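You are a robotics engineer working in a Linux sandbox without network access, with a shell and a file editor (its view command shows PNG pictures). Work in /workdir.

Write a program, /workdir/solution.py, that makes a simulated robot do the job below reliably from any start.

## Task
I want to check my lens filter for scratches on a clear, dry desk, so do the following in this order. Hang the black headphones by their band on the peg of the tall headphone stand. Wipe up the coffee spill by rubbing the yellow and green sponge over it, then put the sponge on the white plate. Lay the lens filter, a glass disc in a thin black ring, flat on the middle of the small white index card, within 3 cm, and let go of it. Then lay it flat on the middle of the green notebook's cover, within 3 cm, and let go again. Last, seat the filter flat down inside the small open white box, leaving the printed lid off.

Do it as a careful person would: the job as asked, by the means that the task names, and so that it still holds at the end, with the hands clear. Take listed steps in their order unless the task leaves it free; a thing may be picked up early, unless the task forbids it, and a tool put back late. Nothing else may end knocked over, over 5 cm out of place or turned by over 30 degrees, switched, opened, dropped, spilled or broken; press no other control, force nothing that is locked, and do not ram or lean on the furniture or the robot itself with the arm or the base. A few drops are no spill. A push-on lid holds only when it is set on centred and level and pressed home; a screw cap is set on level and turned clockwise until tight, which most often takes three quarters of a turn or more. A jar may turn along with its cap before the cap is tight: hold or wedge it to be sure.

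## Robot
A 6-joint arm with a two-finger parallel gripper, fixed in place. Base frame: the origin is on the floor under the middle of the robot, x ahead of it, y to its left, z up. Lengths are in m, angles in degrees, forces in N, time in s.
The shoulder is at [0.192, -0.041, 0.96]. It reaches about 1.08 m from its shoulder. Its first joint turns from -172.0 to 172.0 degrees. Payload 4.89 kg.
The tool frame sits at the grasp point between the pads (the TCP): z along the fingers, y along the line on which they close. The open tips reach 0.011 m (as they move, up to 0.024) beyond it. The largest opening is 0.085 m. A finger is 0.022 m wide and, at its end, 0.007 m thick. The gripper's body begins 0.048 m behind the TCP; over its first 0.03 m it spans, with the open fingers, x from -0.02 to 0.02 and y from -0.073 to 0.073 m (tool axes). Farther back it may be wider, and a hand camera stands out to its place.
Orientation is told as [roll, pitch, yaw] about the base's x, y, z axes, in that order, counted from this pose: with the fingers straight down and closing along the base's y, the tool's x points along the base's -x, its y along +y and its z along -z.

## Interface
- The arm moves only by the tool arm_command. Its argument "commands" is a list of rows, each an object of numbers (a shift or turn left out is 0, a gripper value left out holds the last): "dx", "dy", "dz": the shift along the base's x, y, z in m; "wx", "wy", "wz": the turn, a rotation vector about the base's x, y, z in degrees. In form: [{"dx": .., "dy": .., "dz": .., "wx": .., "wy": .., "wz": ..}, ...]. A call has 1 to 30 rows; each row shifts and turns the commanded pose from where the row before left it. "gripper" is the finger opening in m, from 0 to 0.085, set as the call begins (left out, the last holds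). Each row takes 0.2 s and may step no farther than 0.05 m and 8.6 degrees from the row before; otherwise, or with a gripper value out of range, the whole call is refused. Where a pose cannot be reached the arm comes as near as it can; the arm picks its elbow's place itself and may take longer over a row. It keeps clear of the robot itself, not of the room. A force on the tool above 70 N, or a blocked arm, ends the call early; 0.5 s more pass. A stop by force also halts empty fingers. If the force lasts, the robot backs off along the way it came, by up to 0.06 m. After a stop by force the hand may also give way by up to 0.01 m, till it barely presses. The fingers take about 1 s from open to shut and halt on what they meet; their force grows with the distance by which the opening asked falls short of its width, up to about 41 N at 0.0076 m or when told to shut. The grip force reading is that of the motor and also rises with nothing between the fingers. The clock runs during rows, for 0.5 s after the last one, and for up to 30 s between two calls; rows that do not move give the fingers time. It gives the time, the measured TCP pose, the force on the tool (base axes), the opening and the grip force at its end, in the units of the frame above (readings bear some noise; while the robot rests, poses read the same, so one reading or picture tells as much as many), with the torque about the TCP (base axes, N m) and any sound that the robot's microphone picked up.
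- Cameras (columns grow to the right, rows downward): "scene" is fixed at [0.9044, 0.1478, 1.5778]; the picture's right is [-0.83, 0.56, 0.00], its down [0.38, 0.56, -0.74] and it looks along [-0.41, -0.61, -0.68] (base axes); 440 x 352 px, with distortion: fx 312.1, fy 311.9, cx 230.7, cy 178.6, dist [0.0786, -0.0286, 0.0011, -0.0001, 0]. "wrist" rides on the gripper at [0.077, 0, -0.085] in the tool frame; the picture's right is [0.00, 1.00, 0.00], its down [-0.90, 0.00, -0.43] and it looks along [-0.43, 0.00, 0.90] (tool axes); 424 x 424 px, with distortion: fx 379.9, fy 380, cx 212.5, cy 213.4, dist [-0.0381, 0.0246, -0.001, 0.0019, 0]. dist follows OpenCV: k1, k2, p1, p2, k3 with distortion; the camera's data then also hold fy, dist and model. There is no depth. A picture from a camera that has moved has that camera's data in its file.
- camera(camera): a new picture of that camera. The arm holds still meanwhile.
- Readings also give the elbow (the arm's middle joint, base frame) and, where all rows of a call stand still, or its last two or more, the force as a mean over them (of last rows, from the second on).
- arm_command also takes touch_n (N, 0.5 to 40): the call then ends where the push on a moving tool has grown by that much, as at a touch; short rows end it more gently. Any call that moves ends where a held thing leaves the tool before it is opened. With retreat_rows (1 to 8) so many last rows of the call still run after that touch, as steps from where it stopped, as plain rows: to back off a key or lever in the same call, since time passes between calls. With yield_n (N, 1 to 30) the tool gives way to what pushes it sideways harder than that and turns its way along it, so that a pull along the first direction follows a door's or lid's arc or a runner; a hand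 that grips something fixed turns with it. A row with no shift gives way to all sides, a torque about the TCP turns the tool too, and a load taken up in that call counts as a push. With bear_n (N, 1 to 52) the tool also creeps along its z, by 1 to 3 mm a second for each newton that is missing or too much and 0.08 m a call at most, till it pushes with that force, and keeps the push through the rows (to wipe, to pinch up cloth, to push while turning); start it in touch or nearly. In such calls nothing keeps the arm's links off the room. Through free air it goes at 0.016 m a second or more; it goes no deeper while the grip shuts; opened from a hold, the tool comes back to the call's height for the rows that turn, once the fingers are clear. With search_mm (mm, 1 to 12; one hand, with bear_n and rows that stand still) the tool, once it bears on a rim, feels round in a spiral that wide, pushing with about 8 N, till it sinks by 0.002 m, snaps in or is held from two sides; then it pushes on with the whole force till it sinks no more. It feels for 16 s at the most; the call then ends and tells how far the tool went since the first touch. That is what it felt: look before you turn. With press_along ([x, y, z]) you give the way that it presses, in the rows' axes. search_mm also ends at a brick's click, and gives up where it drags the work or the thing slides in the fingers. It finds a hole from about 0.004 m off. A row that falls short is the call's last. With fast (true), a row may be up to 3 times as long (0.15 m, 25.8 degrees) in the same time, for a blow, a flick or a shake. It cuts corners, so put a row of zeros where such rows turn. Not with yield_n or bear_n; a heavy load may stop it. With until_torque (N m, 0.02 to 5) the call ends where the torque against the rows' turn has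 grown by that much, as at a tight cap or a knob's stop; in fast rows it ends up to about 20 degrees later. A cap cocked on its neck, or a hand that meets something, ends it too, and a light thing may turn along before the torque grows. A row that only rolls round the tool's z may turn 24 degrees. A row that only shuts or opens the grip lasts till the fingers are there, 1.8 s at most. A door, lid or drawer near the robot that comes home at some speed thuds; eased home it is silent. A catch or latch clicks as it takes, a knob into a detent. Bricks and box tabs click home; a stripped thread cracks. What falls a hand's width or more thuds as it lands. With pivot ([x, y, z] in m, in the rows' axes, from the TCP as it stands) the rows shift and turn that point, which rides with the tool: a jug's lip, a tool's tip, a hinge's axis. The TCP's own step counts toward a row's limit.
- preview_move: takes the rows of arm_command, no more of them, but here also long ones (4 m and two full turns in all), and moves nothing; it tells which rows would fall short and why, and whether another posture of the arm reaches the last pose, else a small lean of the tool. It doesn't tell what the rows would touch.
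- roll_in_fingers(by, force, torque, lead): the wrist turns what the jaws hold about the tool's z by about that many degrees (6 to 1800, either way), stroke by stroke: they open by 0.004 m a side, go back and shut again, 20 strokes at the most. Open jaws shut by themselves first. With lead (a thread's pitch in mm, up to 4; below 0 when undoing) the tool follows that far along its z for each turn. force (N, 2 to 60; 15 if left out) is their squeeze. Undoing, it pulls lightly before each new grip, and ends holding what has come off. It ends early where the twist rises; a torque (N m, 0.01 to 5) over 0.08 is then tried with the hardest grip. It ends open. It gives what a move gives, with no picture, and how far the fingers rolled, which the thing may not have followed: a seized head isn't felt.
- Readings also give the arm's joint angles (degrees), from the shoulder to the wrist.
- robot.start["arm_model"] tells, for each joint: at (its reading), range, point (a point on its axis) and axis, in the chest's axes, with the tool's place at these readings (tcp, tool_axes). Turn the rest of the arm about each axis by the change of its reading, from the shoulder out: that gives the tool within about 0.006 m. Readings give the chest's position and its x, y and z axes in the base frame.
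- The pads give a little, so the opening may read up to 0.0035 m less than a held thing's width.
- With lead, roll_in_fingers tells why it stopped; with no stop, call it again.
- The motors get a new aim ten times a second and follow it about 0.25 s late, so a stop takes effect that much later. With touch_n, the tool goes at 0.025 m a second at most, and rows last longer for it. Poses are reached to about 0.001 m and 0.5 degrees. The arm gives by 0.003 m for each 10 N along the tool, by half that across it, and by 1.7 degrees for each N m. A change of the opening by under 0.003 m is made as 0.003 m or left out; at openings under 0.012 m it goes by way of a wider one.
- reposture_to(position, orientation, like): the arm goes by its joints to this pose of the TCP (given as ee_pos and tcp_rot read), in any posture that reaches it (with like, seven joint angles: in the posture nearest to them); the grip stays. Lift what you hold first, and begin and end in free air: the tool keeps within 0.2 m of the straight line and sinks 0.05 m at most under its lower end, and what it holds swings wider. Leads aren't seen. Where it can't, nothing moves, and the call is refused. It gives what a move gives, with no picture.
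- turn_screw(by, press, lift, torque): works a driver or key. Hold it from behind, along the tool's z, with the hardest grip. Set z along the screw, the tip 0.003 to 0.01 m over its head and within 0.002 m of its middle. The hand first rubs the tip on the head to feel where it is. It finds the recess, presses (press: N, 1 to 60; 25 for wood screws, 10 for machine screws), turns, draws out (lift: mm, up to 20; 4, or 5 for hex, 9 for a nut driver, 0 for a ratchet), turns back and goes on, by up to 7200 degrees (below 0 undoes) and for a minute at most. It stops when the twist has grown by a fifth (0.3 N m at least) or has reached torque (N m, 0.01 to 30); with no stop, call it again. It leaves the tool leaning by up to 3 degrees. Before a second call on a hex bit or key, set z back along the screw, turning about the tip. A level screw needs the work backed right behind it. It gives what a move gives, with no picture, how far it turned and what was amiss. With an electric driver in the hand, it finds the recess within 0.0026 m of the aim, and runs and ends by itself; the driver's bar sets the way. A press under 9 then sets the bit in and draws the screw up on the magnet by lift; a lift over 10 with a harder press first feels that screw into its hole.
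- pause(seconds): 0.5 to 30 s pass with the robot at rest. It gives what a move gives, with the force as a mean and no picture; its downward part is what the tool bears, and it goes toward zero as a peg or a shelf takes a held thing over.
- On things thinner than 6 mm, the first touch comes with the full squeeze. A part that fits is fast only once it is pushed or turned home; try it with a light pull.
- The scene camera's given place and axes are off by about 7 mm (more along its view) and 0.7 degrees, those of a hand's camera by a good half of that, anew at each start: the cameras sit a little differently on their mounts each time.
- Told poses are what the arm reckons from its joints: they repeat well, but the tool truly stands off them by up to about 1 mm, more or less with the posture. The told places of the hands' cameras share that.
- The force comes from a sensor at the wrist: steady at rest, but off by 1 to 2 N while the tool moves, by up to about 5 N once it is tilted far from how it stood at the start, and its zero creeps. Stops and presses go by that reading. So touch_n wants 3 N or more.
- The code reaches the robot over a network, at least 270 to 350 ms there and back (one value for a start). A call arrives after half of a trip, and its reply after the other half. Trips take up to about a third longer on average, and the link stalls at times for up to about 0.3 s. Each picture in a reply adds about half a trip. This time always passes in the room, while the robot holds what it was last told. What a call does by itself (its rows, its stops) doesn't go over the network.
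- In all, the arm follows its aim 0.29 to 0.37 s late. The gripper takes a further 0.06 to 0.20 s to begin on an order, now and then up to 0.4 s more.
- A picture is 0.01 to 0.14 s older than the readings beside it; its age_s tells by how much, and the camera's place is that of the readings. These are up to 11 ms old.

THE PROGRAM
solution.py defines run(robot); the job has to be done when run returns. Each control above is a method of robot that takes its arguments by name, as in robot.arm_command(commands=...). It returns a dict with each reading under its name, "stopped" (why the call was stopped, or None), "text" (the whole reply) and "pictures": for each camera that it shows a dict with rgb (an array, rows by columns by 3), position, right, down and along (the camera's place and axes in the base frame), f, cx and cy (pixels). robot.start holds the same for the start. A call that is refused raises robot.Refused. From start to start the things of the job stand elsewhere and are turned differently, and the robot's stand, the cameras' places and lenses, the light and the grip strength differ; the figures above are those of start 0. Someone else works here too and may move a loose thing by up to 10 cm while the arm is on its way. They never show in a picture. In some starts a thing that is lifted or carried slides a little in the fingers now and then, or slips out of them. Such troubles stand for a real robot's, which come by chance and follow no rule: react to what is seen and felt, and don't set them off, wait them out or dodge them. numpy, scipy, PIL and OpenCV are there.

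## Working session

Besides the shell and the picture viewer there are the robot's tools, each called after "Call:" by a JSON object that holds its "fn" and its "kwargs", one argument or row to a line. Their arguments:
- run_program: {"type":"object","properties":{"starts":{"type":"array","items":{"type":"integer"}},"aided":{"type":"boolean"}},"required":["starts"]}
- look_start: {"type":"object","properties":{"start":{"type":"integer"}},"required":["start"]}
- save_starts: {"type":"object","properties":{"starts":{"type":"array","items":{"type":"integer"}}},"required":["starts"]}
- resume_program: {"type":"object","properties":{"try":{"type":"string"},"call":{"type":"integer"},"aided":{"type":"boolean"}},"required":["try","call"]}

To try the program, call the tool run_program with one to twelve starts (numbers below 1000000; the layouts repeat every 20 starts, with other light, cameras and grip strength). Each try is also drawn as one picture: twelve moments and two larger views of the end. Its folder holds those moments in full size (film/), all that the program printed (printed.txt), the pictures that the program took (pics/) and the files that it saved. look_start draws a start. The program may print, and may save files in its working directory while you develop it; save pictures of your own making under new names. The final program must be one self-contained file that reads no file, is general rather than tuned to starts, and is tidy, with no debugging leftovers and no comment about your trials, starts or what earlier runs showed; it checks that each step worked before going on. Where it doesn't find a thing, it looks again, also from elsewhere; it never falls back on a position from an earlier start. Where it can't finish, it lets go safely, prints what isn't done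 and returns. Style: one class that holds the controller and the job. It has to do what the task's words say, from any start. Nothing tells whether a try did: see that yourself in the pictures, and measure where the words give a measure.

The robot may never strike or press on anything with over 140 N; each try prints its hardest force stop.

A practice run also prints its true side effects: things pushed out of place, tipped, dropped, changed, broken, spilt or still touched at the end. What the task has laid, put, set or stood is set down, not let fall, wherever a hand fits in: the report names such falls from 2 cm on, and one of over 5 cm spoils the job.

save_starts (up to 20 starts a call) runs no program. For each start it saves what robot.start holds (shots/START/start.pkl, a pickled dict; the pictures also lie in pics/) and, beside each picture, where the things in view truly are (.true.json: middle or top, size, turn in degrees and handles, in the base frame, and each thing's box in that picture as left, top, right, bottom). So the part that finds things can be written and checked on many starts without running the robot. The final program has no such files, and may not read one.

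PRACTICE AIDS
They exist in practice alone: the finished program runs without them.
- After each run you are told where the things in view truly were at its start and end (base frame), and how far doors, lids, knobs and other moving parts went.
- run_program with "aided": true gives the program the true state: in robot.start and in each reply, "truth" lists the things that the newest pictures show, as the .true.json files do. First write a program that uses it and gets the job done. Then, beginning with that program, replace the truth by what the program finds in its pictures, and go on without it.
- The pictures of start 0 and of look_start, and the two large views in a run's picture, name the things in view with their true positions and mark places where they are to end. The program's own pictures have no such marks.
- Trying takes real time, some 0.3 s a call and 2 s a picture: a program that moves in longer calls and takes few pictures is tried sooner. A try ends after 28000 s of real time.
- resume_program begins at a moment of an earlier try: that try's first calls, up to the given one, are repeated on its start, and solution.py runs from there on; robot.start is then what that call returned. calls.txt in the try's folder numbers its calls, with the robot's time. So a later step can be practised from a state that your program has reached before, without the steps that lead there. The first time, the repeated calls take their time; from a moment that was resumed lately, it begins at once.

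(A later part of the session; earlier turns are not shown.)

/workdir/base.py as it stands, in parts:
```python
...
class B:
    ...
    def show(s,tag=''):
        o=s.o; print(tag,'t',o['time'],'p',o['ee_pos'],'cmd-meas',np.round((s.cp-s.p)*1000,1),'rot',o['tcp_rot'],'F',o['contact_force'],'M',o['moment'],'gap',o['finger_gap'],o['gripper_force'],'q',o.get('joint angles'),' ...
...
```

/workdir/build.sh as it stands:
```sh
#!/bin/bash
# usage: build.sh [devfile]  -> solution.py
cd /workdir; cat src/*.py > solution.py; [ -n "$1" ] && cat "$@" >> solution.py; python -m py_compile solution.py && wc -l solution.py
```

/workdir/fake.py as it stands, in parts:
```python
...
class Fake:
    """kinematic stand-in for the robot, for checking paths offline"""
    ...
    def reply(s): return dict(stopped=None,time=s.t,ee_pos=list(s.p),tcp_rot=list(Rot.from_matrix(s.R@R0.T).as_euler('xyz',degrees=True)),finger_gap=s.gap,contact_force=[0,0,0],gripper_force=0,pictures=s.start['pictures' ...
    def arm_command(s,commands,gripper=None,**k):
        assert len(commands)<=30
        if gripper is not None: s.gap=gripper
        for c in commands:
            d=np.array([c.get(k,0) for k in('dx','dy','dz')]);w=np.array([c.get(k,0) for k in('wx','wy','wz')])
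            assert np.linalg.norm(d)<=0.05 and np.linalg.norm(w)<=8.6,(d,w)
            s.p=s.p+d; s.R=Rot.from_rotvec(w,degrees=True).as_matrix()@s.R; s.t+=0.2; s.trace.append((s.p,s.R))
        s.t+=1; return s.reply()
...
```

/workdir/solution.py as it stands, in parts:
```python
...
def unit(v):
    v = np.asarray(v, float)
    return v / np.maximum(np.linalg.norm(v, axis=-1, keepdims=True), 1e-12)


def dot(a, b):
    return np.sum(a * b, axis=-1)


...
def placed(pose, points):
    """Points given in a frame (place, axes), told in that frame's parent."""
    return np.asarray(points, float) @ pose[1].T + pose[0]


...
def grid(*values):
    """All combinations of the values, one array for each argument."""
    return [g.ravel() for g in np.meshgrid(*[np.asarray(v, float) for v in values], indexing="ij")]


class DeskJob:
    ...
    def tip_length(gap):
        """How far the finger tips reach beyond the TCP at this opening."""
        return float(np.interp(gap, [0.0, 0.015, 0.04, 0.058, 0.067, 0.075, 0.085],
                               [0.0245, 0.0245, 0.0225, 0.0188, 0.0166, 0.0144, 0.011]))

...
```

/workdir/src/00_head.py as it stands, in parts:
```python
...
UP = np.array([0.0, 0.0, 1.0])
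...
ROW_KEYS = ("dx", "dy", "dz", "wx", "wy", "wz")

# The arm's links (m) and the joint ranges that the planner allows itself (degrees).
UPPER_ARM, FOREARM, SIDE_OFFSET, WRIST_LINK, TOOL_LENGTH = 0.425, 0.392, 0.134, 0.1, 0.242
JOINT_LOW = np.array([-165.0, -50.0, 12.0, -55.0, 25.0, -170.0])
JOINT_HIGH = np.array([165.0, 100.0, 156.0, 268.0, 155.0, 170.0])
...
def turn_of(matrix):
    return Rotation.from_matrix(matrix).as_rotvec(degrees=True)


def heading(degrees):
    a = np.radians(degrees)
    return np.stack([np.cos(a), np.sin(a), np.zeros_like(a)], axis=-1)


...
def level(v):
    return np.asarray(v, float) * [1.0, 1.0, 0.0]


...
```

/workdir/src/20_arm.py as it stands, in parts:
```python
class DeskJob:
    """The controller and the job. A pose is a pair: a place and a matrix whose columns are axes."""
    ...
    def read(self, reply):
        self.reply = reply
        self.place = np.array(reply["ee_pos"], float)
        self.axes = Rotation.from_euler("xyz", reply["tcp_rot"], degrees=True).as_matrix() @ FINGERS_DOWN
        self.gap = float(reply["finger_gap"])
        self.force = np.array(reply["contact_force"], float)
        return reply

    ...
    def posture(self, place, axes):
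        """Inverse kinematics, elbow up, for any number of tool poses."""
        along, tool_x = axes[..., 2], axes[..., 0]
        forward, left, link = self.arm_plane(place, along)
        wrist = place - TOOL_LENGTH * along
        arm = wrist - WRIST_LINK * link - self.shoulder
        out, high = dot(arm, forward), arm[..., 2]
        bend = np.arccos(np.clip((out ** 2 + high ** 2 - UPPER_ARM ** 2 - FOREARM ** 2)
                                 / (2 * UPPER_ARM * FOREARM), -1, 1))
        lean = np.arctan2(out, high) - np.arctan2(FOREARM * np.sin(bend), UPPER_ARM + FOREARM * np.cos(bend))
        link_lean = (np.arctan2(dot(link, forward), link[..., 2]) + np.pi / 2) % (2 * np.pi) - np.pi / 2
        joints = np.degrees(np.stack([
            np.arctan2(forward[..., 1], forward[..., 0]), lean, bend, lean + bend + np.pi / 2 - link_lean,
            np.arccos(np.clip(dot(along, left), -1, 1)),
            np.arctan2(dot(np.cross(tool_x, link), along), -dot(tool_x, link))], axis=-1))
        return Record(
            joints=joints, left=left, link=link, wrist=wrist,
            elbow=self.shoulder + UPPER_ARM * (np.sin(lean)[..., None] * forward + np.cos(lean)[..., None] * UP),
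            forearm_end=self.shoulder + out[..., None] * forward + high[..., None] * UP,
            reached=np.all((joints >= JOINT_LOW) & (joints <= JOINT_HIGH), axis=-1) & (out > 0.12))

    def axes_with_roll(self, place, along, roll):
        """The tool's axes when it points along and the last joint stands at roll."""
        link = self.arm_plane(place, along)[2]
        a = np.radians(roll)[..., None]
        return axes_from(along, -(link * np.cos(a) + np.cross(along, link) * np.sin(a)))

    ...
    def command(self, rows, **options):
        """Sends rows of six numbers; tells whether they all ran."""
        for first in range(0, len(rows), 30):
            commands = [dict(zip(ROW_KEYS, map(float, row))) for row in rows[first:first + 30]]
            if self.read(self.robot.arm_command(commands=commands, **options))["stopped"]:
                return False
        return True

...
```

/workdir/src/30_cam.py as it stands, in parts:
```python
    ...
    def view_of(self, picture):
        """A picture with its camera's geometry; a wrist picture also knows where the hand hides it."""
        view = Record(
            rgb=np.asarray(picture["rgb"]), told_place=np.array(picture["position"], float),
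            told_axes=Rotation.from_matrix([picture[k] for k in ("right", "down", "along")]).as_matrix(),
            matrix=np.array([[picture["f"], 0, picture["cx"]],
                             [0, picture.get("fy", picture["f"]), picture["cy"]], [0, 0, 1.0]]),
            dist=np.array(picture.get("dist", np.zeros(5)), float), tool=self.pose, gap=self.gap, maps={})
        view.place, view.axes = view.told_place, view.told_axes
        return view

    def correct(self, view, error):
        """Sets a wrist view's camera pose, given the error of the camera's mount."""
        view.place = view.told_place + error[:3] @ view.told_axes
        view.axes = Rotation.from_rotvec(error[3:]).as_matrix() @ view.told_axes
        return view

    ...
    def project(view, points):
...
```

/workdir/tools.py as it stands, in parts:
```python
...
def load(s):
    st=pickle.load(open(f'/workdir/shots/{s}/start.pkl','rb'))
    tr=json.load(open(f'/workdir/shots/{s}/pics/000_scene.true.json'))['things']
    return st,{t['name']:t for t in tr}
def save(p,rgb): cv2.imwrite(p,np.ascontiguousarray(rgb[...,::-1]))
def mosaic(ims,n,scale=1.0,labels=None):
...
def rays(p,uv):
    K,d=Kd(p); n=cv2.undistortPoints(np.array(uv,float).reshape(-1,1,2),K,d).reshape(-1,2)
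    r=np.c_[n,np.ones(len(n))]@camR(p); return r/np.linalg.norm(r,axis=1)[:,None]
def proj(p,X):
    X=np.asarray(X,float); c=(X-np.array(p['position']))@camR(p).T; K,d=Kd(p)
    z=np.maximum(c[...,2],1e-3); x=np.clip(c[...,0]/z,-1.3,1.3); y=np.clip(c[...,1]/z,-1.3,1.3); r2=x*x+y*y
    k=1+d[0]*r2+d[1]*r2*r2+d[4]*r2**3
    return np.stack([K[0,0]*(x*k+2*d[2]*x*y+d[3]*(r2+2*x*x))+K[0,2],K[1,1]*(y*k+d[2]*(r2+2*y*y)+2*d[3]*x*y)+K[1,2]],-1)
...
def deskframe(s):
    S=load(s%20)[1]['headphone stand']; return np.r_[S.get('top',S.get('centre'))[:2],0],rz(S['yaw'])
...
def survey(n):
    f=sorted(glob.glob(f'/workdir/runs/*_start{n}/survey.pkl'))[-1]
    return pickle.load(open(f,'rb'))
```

```bash
cd /workdir; ls runs/008_start23/film | head -20; python -c "
from tools import *
ims=[survey(n)['scene']['pictures']['scene']['rgb'] for n in (21,22,28,30,36,37)]
import glob
f=sorted(glob.glob('runs/008_start23/film/*'))
ims+=[cv2.resize(cv2.imread(f[i])[...,::-1],(440,352)) for i in (0,10)]
save('tmp/a.png',mosaic(ims,4,1.0))
st=load(0)[0]; print(st['arm_model'], st.keys())
"
```

```text
00_0s.png
01_5s.png
02_5s.png
03_11s.png
04_11s.png
05_17s.png
06_17s.png
07_26s.png
08_26s.png
09_32s.png
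10_32s.png
11_33s.png
{'at': [-107.3, -5.24, 0.0, 90.39, 85.12, 90.03, -107.3], 'range': [[-170.0, 170.0], [-95.0, 112.0], [0.0, 0.0], [2.0, 164.0], [-66.0, 273.0], [-170.0, 170.0], [-175.0, 175.0]], 'point': [[0.06, 0.0, 0.0], [0.1918, -0.041, 0.0], [0.1918, -0.041, 0.0], [0.0782, 0.035, 0.4232], [-0.0379, -0.3379, 0.4564], [0.0834, -0.3757, 0.4564], [0.0536, -0.4711, 0.3563]], 'axis': [[0.0, 0.0, 1.0], [0.9548, -0.2973, 0.0], [0.0, 0.0, 0.0], [0.9548, -0.2973, 0.0], [-0.9548, 0.2973, 0.0], [0.2973, 0.9548, 0.0005], [-0.0003, 0.0006, -1.0]], 'slides': [False, False, False, False, False, False, False], 'tcp': [0.0536, -0.471, 0.2143], 'tool_axes': [[-1.0, -0.0001, 0.0003], [-0.0001, 1.0, 0.0006], [-0.0003, 0.0006, -1.0]]} dict_keys(['stopped', 'text', 'time', 'ee_pos', 'tcp_rot', 'contact_force', 'moment', 'finger_gap', 'gripper_force', 'joint angles', 'elbow', 'chest position', 'chest axes', 'pictures', 'arm_model'])
```

View /workdir/tmp/a.png

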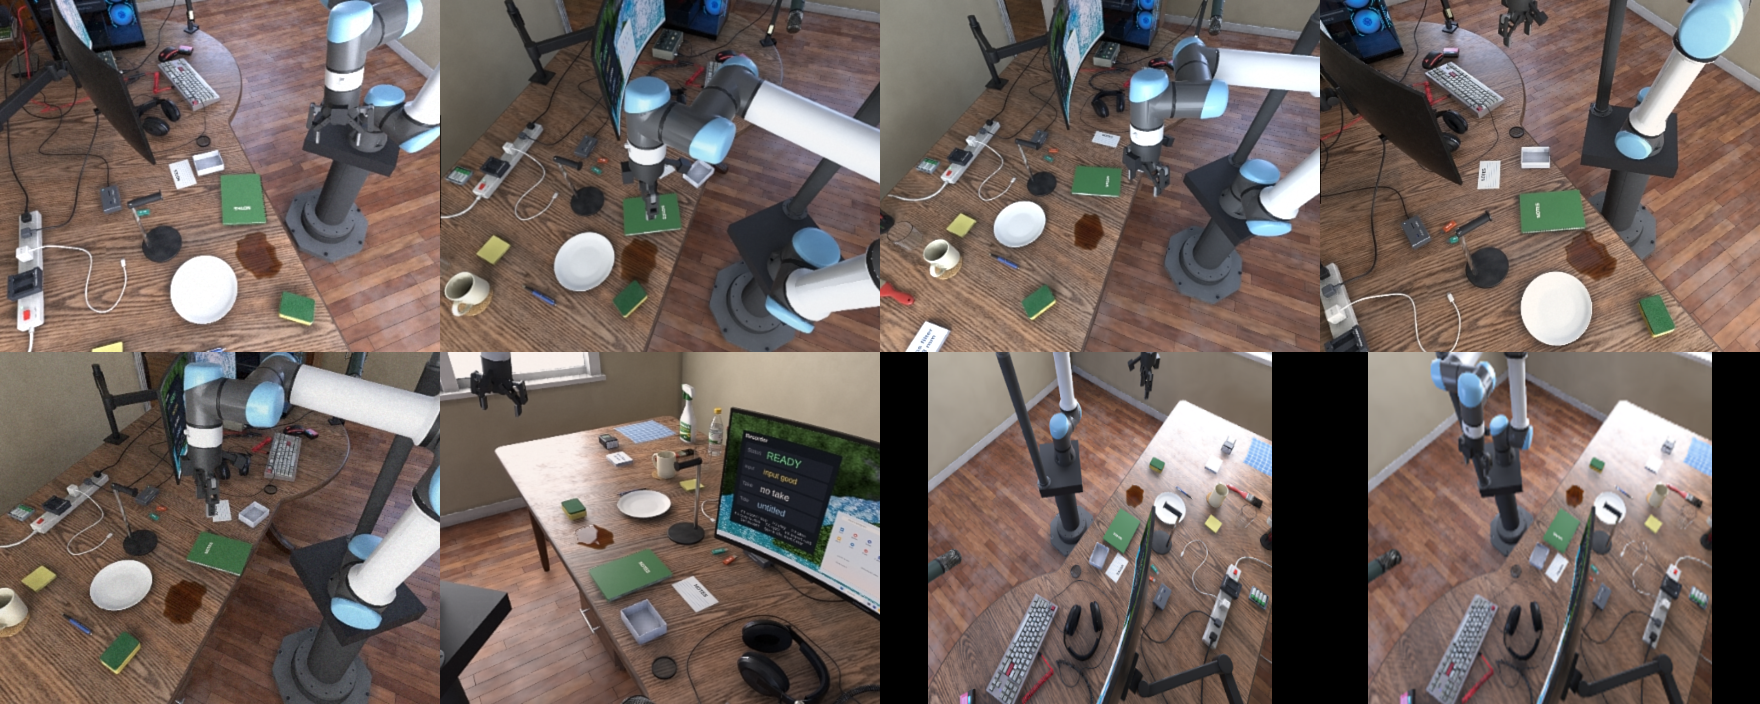

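```bash
cd /workdir; python -c "
from tools import *
P={n:survey(n)['scene']['pictures']['scene'] for n in (22,28,30,36)}
px={22:[(794-440,205),(860-440,70)],28:[(1238-880,165),(1278-880,90)],30:[(1601-1320,100),(1613-1320,10)],36:[(367,535-352),(400,460-352)]}
A=[];b=[]
for n,pp in px.items():
    r=rays(P[n],pp); o=np.array(P[n]['position'])
    for x in r:
        nn=np.array([-x[1],x[0]]);nn/=np.linalg.norm(nn);A.append(nn);b.append(nn@o[:2])
A=np.array(A);b=np.array(b);s=np.linalg.lstsq(A,b,rcond=None)[0];print(s,A@s-b)
ims=[]
for n in range(20,40):
    p=survey(n)['scene']['pictures']['scene']; im=p['rgb'].copy()
    uv=proj(p,[[s[0],s[1],z] for z in np.arange(0.8,1.7,0.1)])
    for u in uv: cv2.circle(im,tuple(np.int32(u)),2,(255,0,0),-1)
    ims.append(im)
save('tmp/a.png',mosaic(ims,5,0.75,range(20,40)))
"
```

```text
[-0.07641383 -0.17482366] [ 0.00217891 -0.05987651  0.02320767  0.00724968  0.00576498  0.00126409
  0.01374092  0.00768089]
```

View /workdir/tmp/a.png

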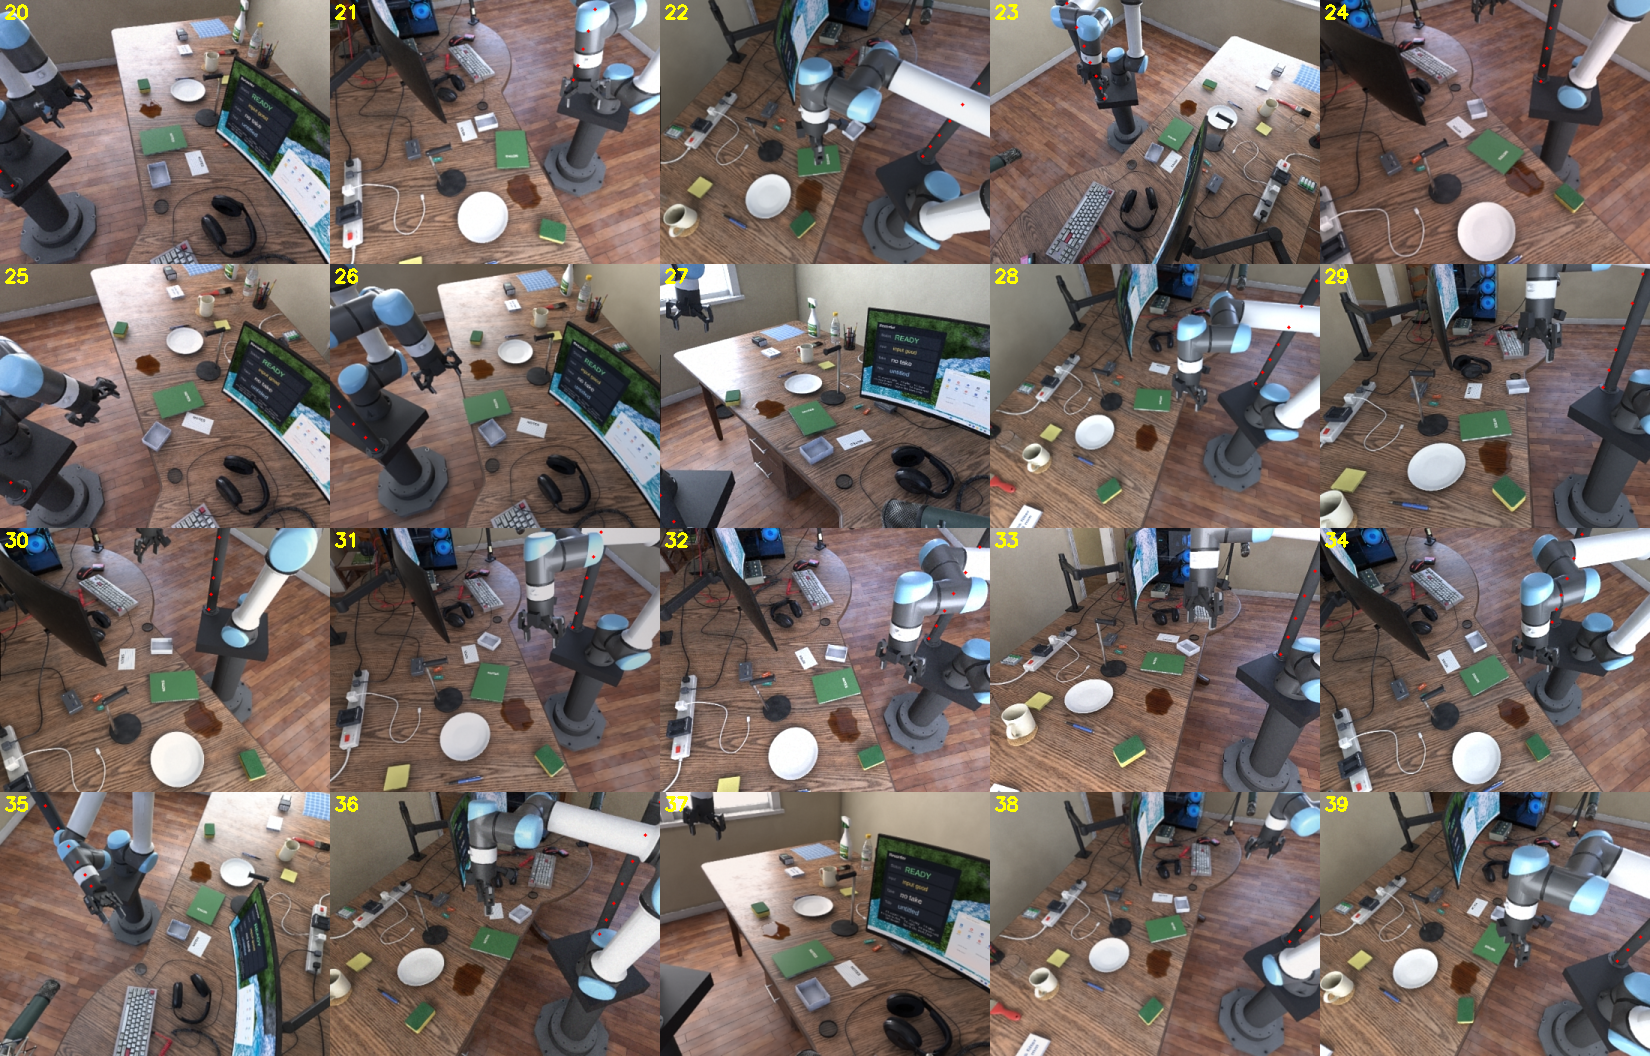

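```bash
cd /workdir; cat > stub.py <<'E'

def run(robot):
    import re
    j=DeskJob(robot); first=True
    for r,z in [(0.35,1.15),(0.45,1.15),(0.55,1.15),(0.7,1.1),(0.35,0.9),(0.45,0.9),(0.55,0.9),(0.45,0.78),(0.55,0.78),(0.65,0.78),(0.75,0.78),(0.85,0.78),(0.9,0.78)]:
        P=[j.place];A=[j.axes]
        for a in np.arange(-80,-124,-1.5)[:30]:
            p=level(j.shoulder)+heading(a)*r+UP*z; P.append(p); A.append(j.axes_with_roll(p,-UP,np.array(-60.)))
        P=np.array(P);A=np.array(A)
        rows=np.hstack([np.diff(P,axis=0),turn_of(A[1:]@A[:-1].transpose(0,2,1))])
        o=robot.preview_move(commands=[dict(zip(ROW_KEYS,map(float,x))) for x in rows])
        if first: print(o); first=False
        m=re.search(r'rows? (\d+)',o['text']); k=int(m.group(1)) if m else None
        if k:
            arm=j.posture(P[k],A[k]); print(r,z,k,arm.joints.round(1),arm.forearm_end.round(3),o['text'][:150].replace('\n',' '))
        else: print(r,z,o['text'][:150])
E
./build.sh stub.py
```

```text
357 solution.py
```

Call:
{"fn": "run_program", "kwargs": {
  "starts": [23],
  "aided": true
}}

```text
start 23: the program ran to its end; ended at 5 s after 13 calls; force stops 0; side effects: sponge was laid on the spill, not wiped over it; picture: runs/009_start23/film.png
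truly, at the start (base frame, m): headphones middle [0.113, -0.93, 0.802], turned -135.0 degrees; headphone stand top [0.598, -0.612, 1.036], turned -135.0 degrees; sponge middle [0.709, -0.138, 0.776]; side plate middle [0.709, -0.438, 0.77], turned 145.0 degrees; lens filter middle [0.084, -0.684, 0.763], turned 118.0 degrees; index card middle [0.318, -0.7, 0.761], turned -135.0 degrees; notebook middle [0.384, -0.517, 0.766], turned 138.0 degrees; lens box top [0.224, -0.636, 0.764], turned -123.0 degrees
truly, at the end (base frame, m): headphones middle [0.113, -0.93, 0.802], turned -135.0 degrees; headphone stand top [0.598, -0.612, 1.036], turned -135.0 degrees; sponge middle [0.709, -0.138, 0.776]; side plate middle [0.709, -0.438, 0.77], turned 145.0 degrees; lens filter middle [0.084, -0.684, 0.763], turned 118.0 degrees; index card middle [0.318, -0.7, 0.761], turned -135.0 degrees; notebook middle [0.384, -0.517, 0.766], turned 138.0 degrees; lens box top [0.224, -0.636, 0.764], turned -123.0 degrees
row 5, 6, 7, 8, 9, 10, 11, 12, 13, 14, 15, 16, 17, 18, 19, 20, 21, 22, 23, 24, 25, 26, 27, 28, 29, 30 (row 5: the arm would meet the
0.45 1.15 11 [-112.3   -8.4   96.7   88.3   90.   -60. ] [-0.065 -0.305  1.392] would fall short: row 11, 12, 13, 14, 15, 16, 17, 18, 19, 20, 21, 22, 23, 24, 25, 26, 27, 28, 29, 30 (row 11: the arm would meet the robot's body; sho
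0.55 1.15 15 [-115.1    5.6   83.1   88.7   90.   -60. ] [-0.124 -0.392  1.392] would fall short: row 15, 16, 17, 18, 19, 20, 21, 22, 23, 24, 25, 26, 27, 28, 29, 30 (row 15: the arm would meet the robot's body; short by 0.005 m an
0.7 1.1 15 [-112.    27.3   62.    89.3   90.   -60. ] [-0.16  -0.544  1.342] would fall short: row 15, 16, 17, 18, 19, 20, 21, 22, 23, 24, 25, 26, 27, 28, 29, 30 (row 15: the arm would meet the robot's body; short by 0.015 m an
0.35 0.9 5 [-108.5  -12.5  138.9  126.4   90.   -60. ] [-0.011 -0.212  1.142] would fall short: row 5, 6, 7, 8, 9, 10, 11, 12, 13, 14, 15, 16, 17, 18, 19, 20, 21, 22, 23, 24, 25, 26, 27, 28, 29, 30 (row 5: the arm would meet the
0.45 0.9 13 [-115.3    2.9  125.3  128.2   90.   -60. ] [-0.081 -0.298  1.142] would fall short: row 13, 14, 15, 16, 17, 18, 19, 20, 21, 22, 23, 24, 25, 26, 27, 28, 29, 30 (row 13: the arm would meet the robot's body; short by 0.
0.55 0.9 13 [-112.1   15.6  109.9  125.4   90.   -60. ] [-0.103 -0.401  1.142] would fall short: row 13, 14, 15, 16, 17, 18, 19, 20, 21, 22, 23, 24, 25, 26, 27, 28, 29, 30 (row 13: the arm would meet the robot's body; short by 0.
0.45 0.78 11 [-112.3   18.6  131.7  150.3   90.   -60. ] [-0.065 -0.305  1.022] would fall short: row 11, 12, 13, 14, 15, 16, 17, 18, 19, 20, 21, 22, 23, 24, 25, 26, 27, 28, 29, 30 (row 11: the arm would meet the robot's body; sho
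0.55 0.78 12 [-110.6   27.8  115.3  143.2   90.   -60. ] [-0.093 -0.406  1.022] would fall short: row 12, 13, 14, 15, 16, 17, 18, 19, 20, 21, 22, 23, 24, 25, 26, 27, 28, 29, 30 (row 12: the arm would meet the robot's body; short b
0.65 0.78 17 [-115.9   37.3   97.4  134.7   90.   -60. ] [-0.174 -0.482  1.022] would fall short: row 17, 18, 19, 20, 21, 22, 23, 24, 25, 26, 27, 28, 29, 30 (row 17: the arm would meet the robot's body; short by 0.015 m and 1.0 de
0.75 0.78 25 [-126.3   47.9   76.7  124.6   90.   -60. ] [-0.318 -0.514  1.022] would fall short: row 25, 26, 27, 28, 29, 30 (row 25: the arm would meet the robot's body; short by 0.012 m and 1.0 degrees; no clear posture reaches 
0.85 0.78 every row is in reach
0.9 0.78 every row is in reach
```

```bash
cd /workdir
python - <<'E'
s=open('/workdir/src/20_arm.py').read()
s=s.replace("""            reached=np.all((joints >= JOINT_LOW) & (joints <= JOINT_HIGH), axis=-1) & (out > 0.12))""",
"""            reached=np.all((joints >= JOINT_LOW) & (joints <= JOINT_HIGH), axis=-1) & (out > 0.12) & past_mast)""")
s=s.replace("""        return Record(
            joints=joints,""","""        past_mast = joints[..., 0] >= JOINT_LOW[0] + 80 * np.maximum(0.33 - out, 0)
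        return Record(
            joints=joints,""")
s=s.replace("""            if self.read(self.robot.arm_command(commands=commands, **options))["stopped"]:
                return False""","""            reply = self.read(self.robot.arm_command(commands=commands, **options))
            if reply["stopped"] or "out of reach" in reply["text"]:
                return False""")
open('/workdir/src/20_arm.py','w').write(s)
s=open('/workdir/src/00_head.py').read()
s=s.replace("np.array([-165.0, -50.0","np.array([-109.5, -50.0").replace("that the planner allows itself (degrees).","that keep it clear of itself and its mast (degrees).")
open('/workdir/src/00_head.py','w').write(s)
E
python -c "
from tools import *
ims=[]
for n in (20,25,33,38):
    v=survey(n)['views']; a=np.array([x.rgb for x in v]).astype(float)
    ims.append(v[3].rgb)
    print(v[0].gap)
import solution as S
save('tmp/a.png',mosaic([i[250:] for i in ims],2,2.0))
"
```

```text
0.0852
0.0853
0.0852
0.0853
```

View /workdir/tmp/a.png

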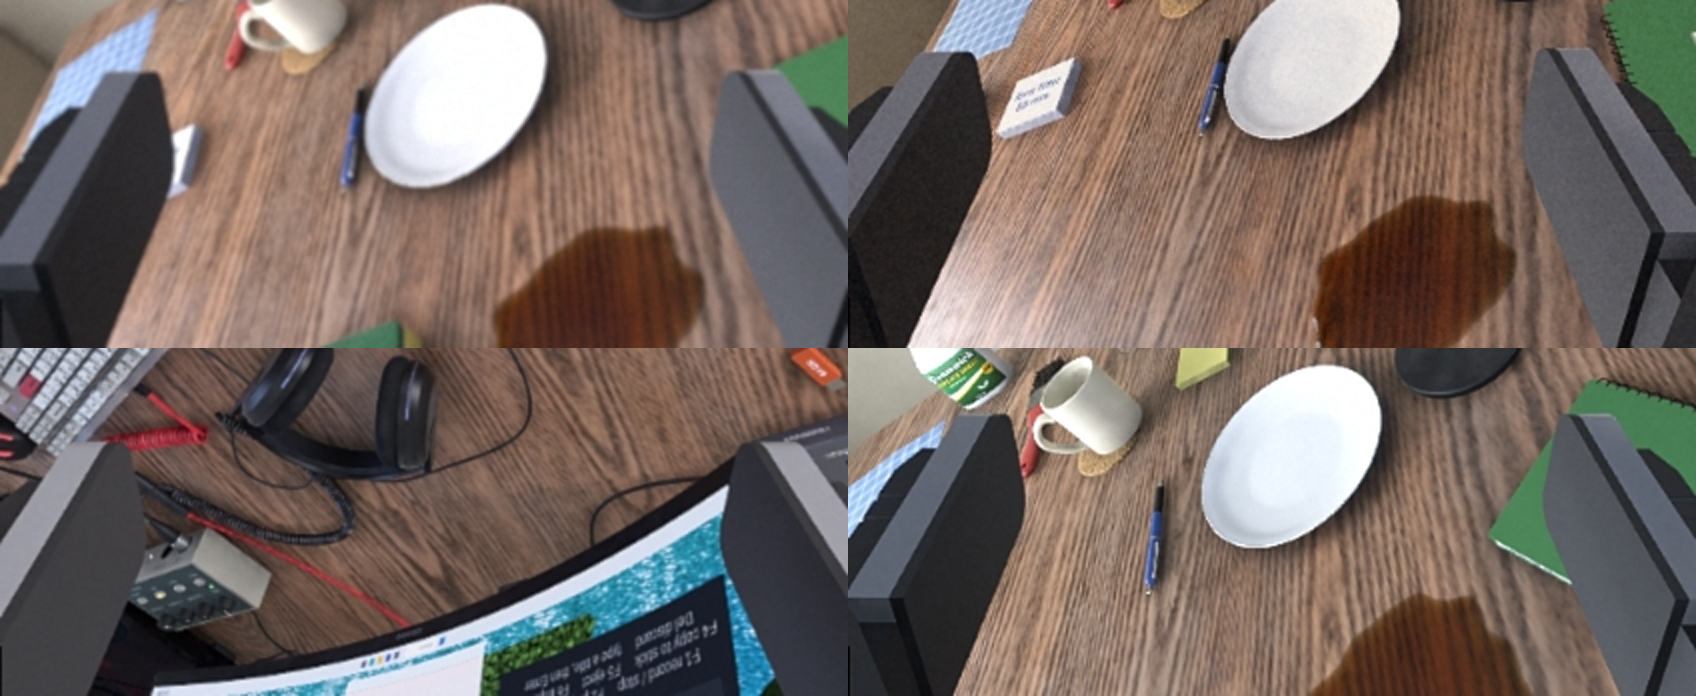

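```bash
cd /workdir; cat > src/35_calib.py <<'E'

    def unhidden(self, view):
        """Where a wrist picture shows neither the fingers nor what they hold."""
        if "unhidden" not in view.maps:
            tip = self.tip_length(view.gap)
            parts = [np.stack(grid([-0.012, 0.012], side * (view.gap / 2 + np.array([-0.001, out])), along), axis=-1)
                     for side in (-1, 1) for out, along in ((0.009, [-0.03, tip + 0.001]), (0.03, [-0.06, -0.016]))]
            hidden = self.silhouette(view, [placed(view.tool, part) for part in parts + view.load])
            margin = 9 if self.mount_error.any() else 27
            view.maps["unhidden"] = cv2.dilate(hidden, np.ones((margin, margin), np.uint8)) == 0
        return view.maps["unhidden"]

    def silhouette(self, view, parts):
        mask = np.zeros(view.rgb.shape[:2], np.uint8)
        for part in parts:
            cv2.fillConvexPoly(mask, cv2.convexHull(np.int32(np.round(self.project(view, part)))), 1)
        return mask

    @staticmethod
    def crossing(place_a, rays_a, place_b, rays_b):
        """Where pairs of rays pass each other, and the angle by which they miss."""
        base, normal = place_b - place_a, np.cross(rays_a, rays_b)
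        square = np.maximum(dot(normal, normal), 1e-9)
        depth_a = dot(np.cross(base, rays_b), normal) / square
        depth_b = dot(np.cross(base, rays_a), normal) / square
        points = (place_a + rays_a * depth_a[..., None] + place_b + rays_b * depth_b[..., None]) / 2
        miss = dot(base, normal) / np.sqrt(square) / np.maximum(np.hypot(depth_a, depth_b), 0.1)
        return points, np.where(np.minimum(depth_a, depth_b) > 0.12, miss, 1.0)

    def shared_features(self, views):
        """For pairs of views, the rays (in camera axes) to the features that both show."""
        sift, found, pairs = cv2.SIFT_create(2500, contrastThreshold=0.012), [], []
        for view in views:
            grey = cv2.cvtColor(view.rgb, cv2.COLOR_RGB2GRAY)
            points, looks = sift.detectAndCompute(grey, np.uint8(self.unhidden(view)))
            if len(points) > 10:
                pixels = np.array([p.pt for p in points]) - 0.25
                found.append((view, self.rays(view, pixels), np.sqrt(looks / looks.sum(axis=1, keepdims=True))))
        for (a, rays_a, looks_a), (b, rays_b, looks_b) in itertools.combinations(found, 2):
            if np.linalg.norm(a.place - b.place) < 0.08:
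                continue
            across = unit(np.cross(b.place - a.place, rays_a))
            likeness = np.where(np.abs(across @ rays_b.T) < 0.035, looks_a @ looks_b.T, 0)
            best, mine = likeness.argmax(axis=1), np.arange(len(rays_a))
            second, first = np.sqrt(np.maximum(1 - np.partition(likeness, -2, axis=1)[:, -2:], 0)).T
            good = (first < 0.78 * second) & (first < 0.36) & (likeness.argmax(axis=0)[best] == mine)
            good &= np.abs(self.crossing(a.place, rays_a, b.place, rays_b[best])[1]) < 0.03
            if good.sum() >= 6:
                pairs.append((a, rays_a[good] @ a.axes.T, b, rays_b[best[good]] @ b.axes.T))
        return pairs

    def calibrate(self, views):
        """Finds the wrist camera's true mount, the desk's height and the clutter that stands on it."""
        pairs = self.shared_features(views)
        if not pairs:
            return

        def cloud(error):
            for view in views:
                self.correct(view, error)
            crossed = [self.crossing(a.place, rays_a @ a.axes, b.place, rays_b @ b.axes)
                       for a, rays_a, b, rays_b in pairs]
            return np.vstack([c[0] for c in crossed]), np.concatenate([c[1] for c in crossed])

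        def residuals(x, on_desk):
            points, miss = cloud(x[:6])
            return np.r_[miss / 0.001, (points[on_desk, 2] - x[6]) / 0.002, x[:6] / ([0.004] * 3 + [0.008] * 3)]

        x, on_desk = np.r_[self.mount_error, self.desk], slice(0, 0)
        for softness in (4.0, 1.0, 1.0):
            x = least_squares(residuals, x, loss="cauchy", f_scale=softness, x_scale=0.005, args=(on_desk,)).x
            points, miss = cloud(x[:6])
            heights = points[(np.abs(miss) < 0.003) & (np.abs(points[:, 2] - self.desk) < 0.25), 2]
            if len(heights) < 20:
                cloud(self.mount_error)
                return
            x[6] = heights[np.argmax(np.sum(np.abs(heights - heights[:, None]) < 0.003, axis=1))]
            on_desk = (np.abs(points[:, 2] - x[6]) < 0.005) & (np.abs(miss) < 0.003)
        self.mount_error, self.desk = x[:6], float(np.median(points[on_desk, 2]))
        for view in views:
            view.maps.clear()
        self.dev = points, miss, on_desk
E
sed -i 's/tool=self.pose, gap=self.gap, maps={})/tool=self.pose, gap=self.gap,\n            load=[], maps={})/' src/30_cam.py
cat > t_cal.py <<'E'
import time,sys,numpy as np
import solution as S
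from fake import *
def job(n):
    d=survey(n); r=Fake(n); r.start=d['start']; j=S.DeskJob(r)
    for v in d['views']: v.load=[]
    return j,d['views'],d
if __name__=='__main__':
  ims=[]
  for n in range(20,40):
    j,views,d=job(n); t=time.time(); j.calibrate(views); p,m,od=j.dev
    print(n,round(time.time()-t,1),len(p),od.sum(),(abs(m)<0.002).mean().round(2),'desk',round(j.desk,4),(j.mount_error[:3]*1000).round(1),np.degrees(j.mount_error[3:]).round(2),'sd',np.median(abs(m)).round(5))
    o,D=deskframe(n); q=(p-o)@D; im=np.zeros((260,400,3),np.uint8)
    for x,mm in zip(q,m):
        if abs(mm)<0.002:
            h=x[2]-0.76; c=(90,90,90) if abs(h)<0.01 else (0,0,255) if h<0 else (0,255,0) if h<0.1 else (255,60,60)
            cv2.circle(im,(int((x[0]+0.8)*200),int((0.55-x[1])*200)),1,c,-1)
    ims.append(im)
  save('tmp/a.png',mosaic(ims,4,1.0,range(20,40)))
E
./build.sh; python t_cal.py
```

```text
426 solution.py
20 4.6 4164 3076 0.87 desk 0.7611 [-1.9 -1.2  1.6] [-0.    0.11 -0.05] sd 0.00062
21 4.8 4773 3122 0.86 desk 0.7606 [-0.3  1.2 -0.9] [ 0.15  0.11 -0.26] sd 0.00063
22 5.6 5525 3889 0.85 desk 0.7609 [ 0.5 -2.1 -4.6] [ 0.25  0.19 -0.1 ] sd 0.00072
23 3.0 2536 1945 0.89 desk 0.7606 [ 0.1  3.7 -7.7] [-0.15  0.08  0.26] sd 0.00046
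24 5.0 3597 2853 0.9 desk 0.7612 [ 1.1 -0.4 -1.2] [ 0.16 -0.22 -0.2 ] sd 0.00046
25 4.2 4124 3197 0.86 desk 0.7593 [2.9 1.5 1.2] [ 0.36 -0.23 -0.34] sd 0.00066
26 4.5 3491 2702 0.83 desk 0.761 [ 4.4  0.1 -1.2] [-0.09  0.6   0.16] sd 0.00073
27 4.3 4859 3764 0.9 desk 0.7599 [ 0.6 -2.2  0.4] [ 0.09 -0.12 -0.1 ] sd 0.00055
28 4.2 4360 2681 0.89 desk 0.7602 [ 1.7 -3.3  5. ] [ 0.05  0.06 -0.01] sd 0.0005
29 5.8 5412 4038 0.86 desk 0.7603 [ 2.4 -1.3 -3.7] [-0.04 -0.06  0.05] sd 0.00078
30 4.4 3423 2653 0.87 desk 0.7599 [-0.2 -1.1 -1.9] [ 0.04  0.14 -0.1 ] sd 0.00067
31 5.0 4569 2851 0.85 desk 0.7617 [-1.1  0.9 -2.9] [ 0.07 -0.25  0.08] sd 0.00062
32 5.8 6767 4948 0.85 desk 0.7611 [-0.7 -2.   0.3] [-0.16 -0.12 -0.34] sd 0.0007
33 5.0 4320 3042 0.89 desk 0.7601 [-1.2 -2.2 10.4] [-0.17 -0.2  -0.  ] sd 0.00047
34 5.4 5687 4727 0.89 desk 0.76 [ 3.5 -1.3 -3.8] [-0.06 -0.49  0.01] sd 0.00067
35 4.8 3901 2495 0.88 desk 0.76 [-5.3 -4.8 -2.1] [-0.04  0.51 -0.05] sd 0.00076
36 5.2 5163 2559 0.85 desk 0.7608 [ 1.2 -5.8  6.6] [ 0.14 -0.31  0.14] sd 0.00066
37 4.3 4308 3136 0.89 desk 0.7603 [1.4 0.8 1.4] [-0.78  0.55 -0.02] sd 0.00052
38 3.6 3560 2479 0.88 desk 0.7602 [-1.  -1.4 -1.5] [ 0.3   0.19 -0.07] sd 0.00047
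39 4.9 4974 3771 0.87 desk 0.7608 [-2.8  1.6  5.4] [0.48 0.04 0.36] sd 0.00059
```

View /workdir/tmp/a.png

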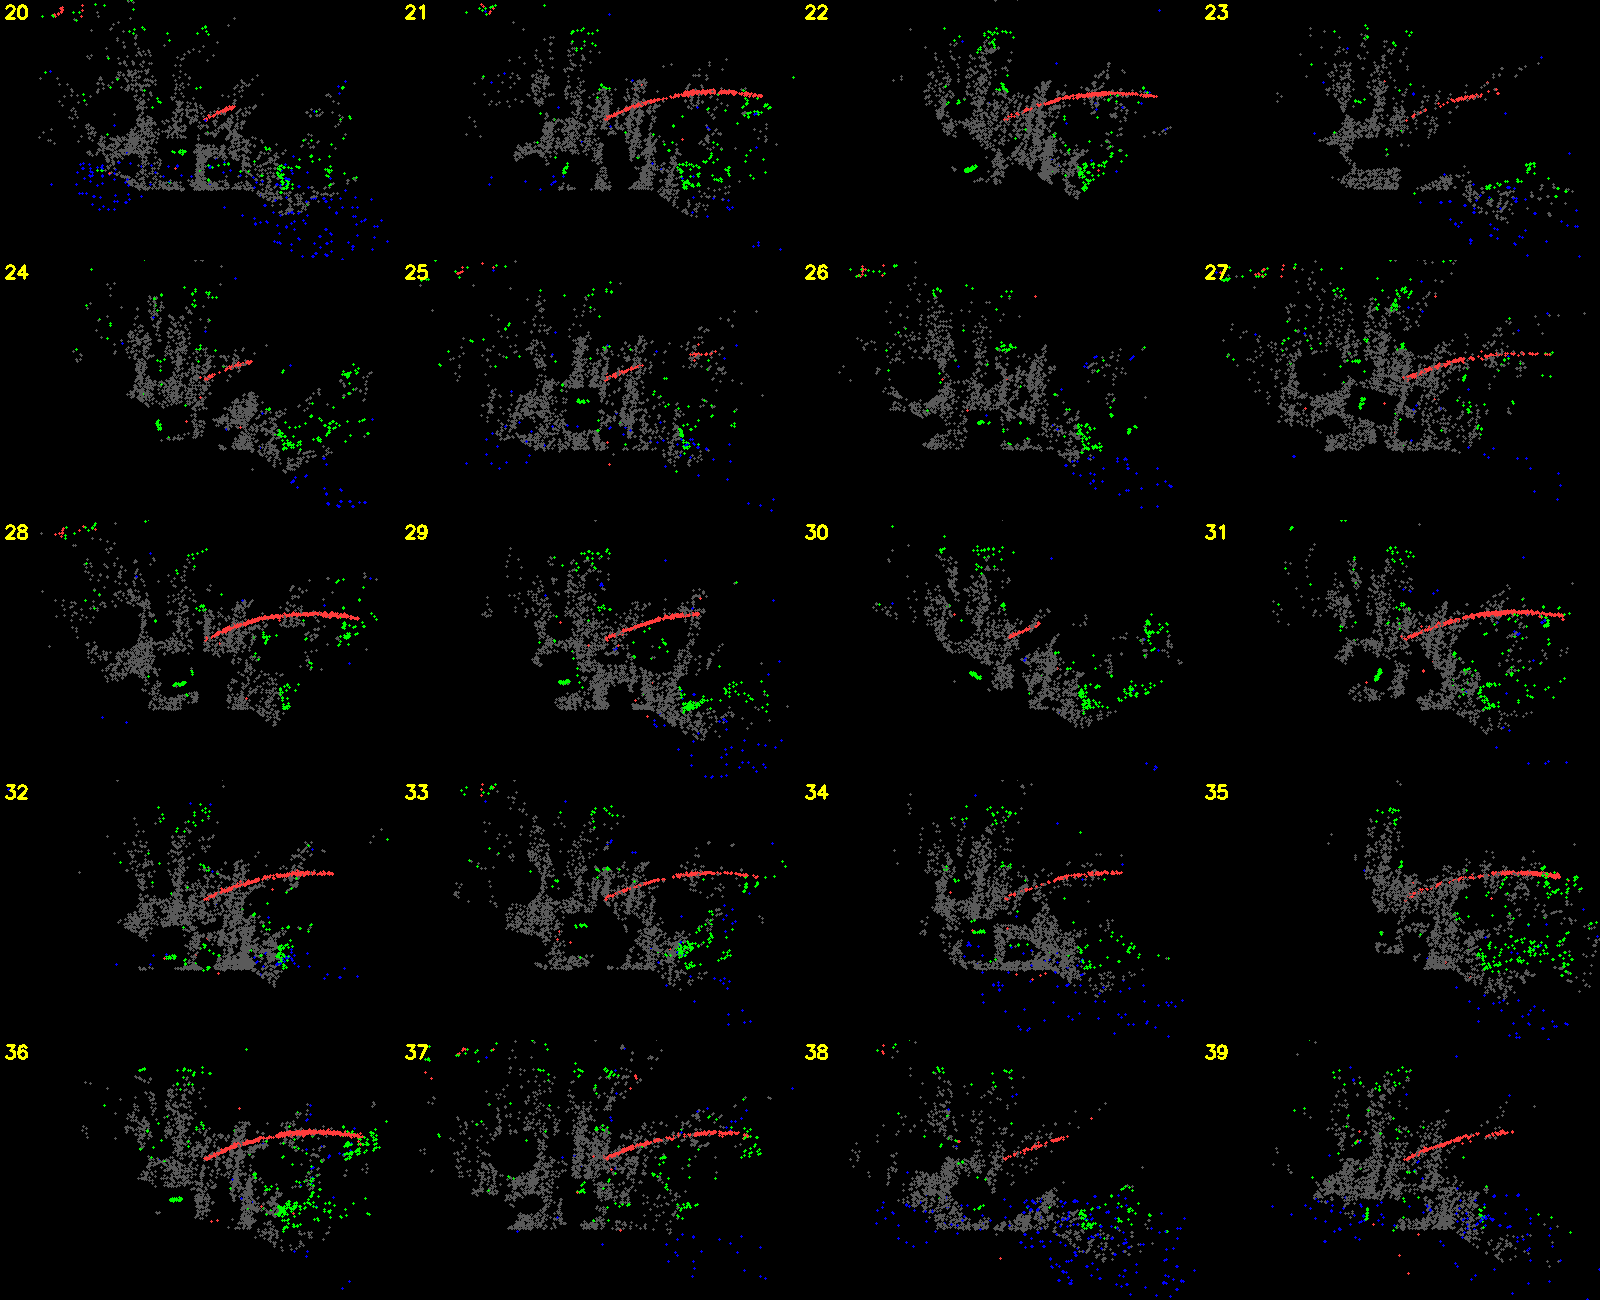

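```bash
cd /workdir; cat fit2.py; python -c "
import pickle,numpy as np
print(np.round(pickle.load(open('tmp/fit2.pkl','rb')),4))"
```

```text
from fit1 import *
from scipy.interpolate import CubicSpline
YAW=np.radians(38); C=np.array([0.585,-0.105,0.76])
AN=np.radians([-95,-70,-45,-20,0,20,45,70,95])
x0={}
for i,a in enumerate(AN): x0[f'r{i}']=0.09; x0[f'h{i}']=0.037-0.021*np.cos(a); x0[f'l{i}']=0.2*np.cos(a)
x0.update(w=0.028,w2=0.022,th=0.004,cth=0.015,ca=0.055,cb=0.042,cthick=0.021,cr1=0.8,cr2=0.75,cm1=-0.5,cm2=0.35,cp=0.2)
for s,k in((-1,'a'),(1,'b')): x0.update({k+'ang':s*1.0,k+'u':-0.052,k+'v':s*0.057,k+'h':0.043,k+'tilt':s*0.31,k+'lean':0.0,k+'yu':0.0,k+'yv':s*0.092})
names=list(x0)
def parts(m,world=True):
    P=[]; sp=CubicSpline(AN,[[m[f'r{i}'],m[f'h{i}'],m[f'l{i}']] for i in range(len(AN))])
    f=lambda a:np.array([sp(a)[0]*np.cos(a),sp(a)[0]*np.sin(a),sp(a)[1]])
    def sec(a,d,w):
        p=f(a); t=f(a+1e-3)-f(a-1e-3); t/=np.linalg.norm(t); n=np.cross(t,[0,0,1]); n/=np.linalg.norm(n); up=np.cross(n,t); l=sp(a)[2]
        n,up=n*np.cos(l)-up*np.sin(l),up*np.cos(l)+n*np.sin(l)
        return np.array([p-n*dd+up*s*w/2*k for dd,k in((0,1),(d*0.6,1),(d,0.7)) for s in(-1,1)])
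    A=np.linspace(m['aang'],m['bang'],13)
    for a0,a1 in zip(A,A[1:]): P.append(np.vstack([sec(a0,m['cth'],m['w']),sec(a1,m['cth'],m['w'])]))
    for s,k in((-1,'a'),(1,'b')):
        A=np.linspace(m[k+'ang'],s*1.6,4); Wd=np.linspace(m['w'],m['w2'],4)
        for i in range(3): P.append(np.vstack([sec(A[i],m['th'],Wd[i]),sec(A[i+1],m['th'],Wd[i+1])]))
        t=np.linspace(0,2*np.pi,28,endpoint=False); R=Rot.from_euler('yxz',[m['cp'],m[k+'lean'],m[k+'tilt']]).as_matrix(); e1,n,e3=R[:,0],s*R[:,1],R[:,2]
        c=np.array([m[k+'u'],m[k+'v'],m[k+'h']]); h=m['cthick']
        P.append(np.vstack([c+kk*(np.outer(np.cos(t)*m['ca'],e1)+np.outer(np.sin(t)*m['cb'],e3))+n*d for d,kk in((-h,m['cr1']),(m['cm1']*h,1),(m['cm2']*h,1),(h,m['cr2']))]))
        P.append(np.vstack([sec(s*1.6,m['th'],m['w2']),c+n*h+e3*0.008,c+n*h-e3*0.008]))
    return [p@rz(38).T+C for p in P] if world else P
if __name__=='__main__':
    import fit1
    M=[cv2.morphologyEx(dark(p['rgb']).astype(np.uint8),cv2.MORPH_OPEN,np.ones((3,3),np.uint8)).astype(np.float32) for p in L[:9]]
    def comp(p,m):
        r=render(p,parts(x0))>0.5; n,lab=cv2.connectedComponents(cv2.morphologyEx(m.astype(np.uint8),cv2.MORPH_OPEN,np.ones((5,5),np.uint8)))
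        keep=np.isin(lab,[i for i in range(1,n) if (r&(lab==i)).sum()>0.3*(lab==i).sum()])
        return cv2.morphologyEx((cv2.dilate(keep.astype(np.uint8),np.ones((5,5),np.uint8))*m).astype(np.float32),cv2.MORPH_CLOSE,np.ones((5,5),np.uint8))
    M=[comp(p,m) for p,m in zip(L,M)]
    v=np.r_[[x0[n] for n in names],np.zeros(6)]; v0=v.copy()
    sc=np.array([0.03 if n[0]=='l' or n[1:] in('ang','tilt','lean') or n in('cr1','cr2','cm1','cm2','cp') else 1e-3 for n in names]+[1e-3]*3+[3e-3]*3)
    for sig in(4,2,1.5,1.2):
        Mb=[cv2.GaussianBlur(m,(0,0),sig)[::3,::3] for m in M]
        def res(v):
            P=parts(dict(zip(names,v)))
            return np.concatenate([(cv2.GaussianBlur(render(adj(p,v[-6:]),P).astype(np.float32),(0,0),sig)[::3,::3]-m).ravel() for p,m in zip(L,Mb)]+[v[-6:]/np.r_[[0.004]*3,[0.007]*3]*3,(v-v0)/sc*0.1])
        for it in range(4):
            r=res(v); J=np.array([(res(v+np.eye(len(v))[i]*sc[i])-res(v-np.eye(len(v))[i]*sc[i]))/2 for i in range(len(v))]).T
            v=v-sc*np.linalg.solve(J.T@J+0.05*np.eye(len(v)),J.T@r)
    print(sig,(r**2).sum(),{n:round(float(a),4) for n,a in zip(names,v)},v[-6:])
    P=parts(dict(zip(names,v))); A=np.vstack(P); print(A.min(0),A.max(0),P[6].min(0)); pickle.dump(v,open('tmp/fit2.pkl','wb'))
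    out=[]
    for p in L[:9]:
        im=(255*(p['rgb']/255.)**0.6).astype(np.uint8); cs,_=cv2.findContours((render(adj(p,v[-6:]),P)>0.5).astype(np.uint8),cv2.RETR_LIST,cv2.CHAIN_APPROX_NONE); cv2.drawContours(im,cs,-1,(0,255,0),1); out.append(im[:300])
    save('tmp/a.png',mosaic(out[1:],4))
[ 9.1800e-02  4.4900e-02 -1.0800e-01  9.6300e-02  3.7700e-02 -2.9500e-02
  9.2600e-02  2.5700e-02 -5.9000e-03  9.2100e-02  1.6000e-02  4.2390e-01
  9.0200e-02  1.3500e-02  2.0030e-01  8.4400e-02  1.3000e-02  8.4600e-02
  8.0800e-02  1.9700e-02 -5.7700e-02  7.8200e-02  3.4000e-02 -1.7960e-01
  9.6500e-02  3.3500e-02  1.4890e-01  3.5800e-02  2.7600e-02  4.0000e-03
  1.5500e-02  5.6000e-02  4.2500e-02  2.0700e-02  8.8320e-01  6.8730e-01
 -7.6830e-01  4.6990e-01  3.0500e-02 -9.3040e-01 -4.7000e-02 -5.6000e-02
  4.2600e-02 -3.7180e-01  1.3300e-02  0.0000e+00 -9.2000e-02  1.1144e+00
 -5.5600e-02  5.7400e-02  4.1700e-02  2.3780e-01 -8.9000e-03  0.0000e+00
  9.2000e-02 -1.1000e-03  3.0000e-04  2.0000e-03 -2.3000e-03 -2.9000e-03
 -2.1000e-03]
```

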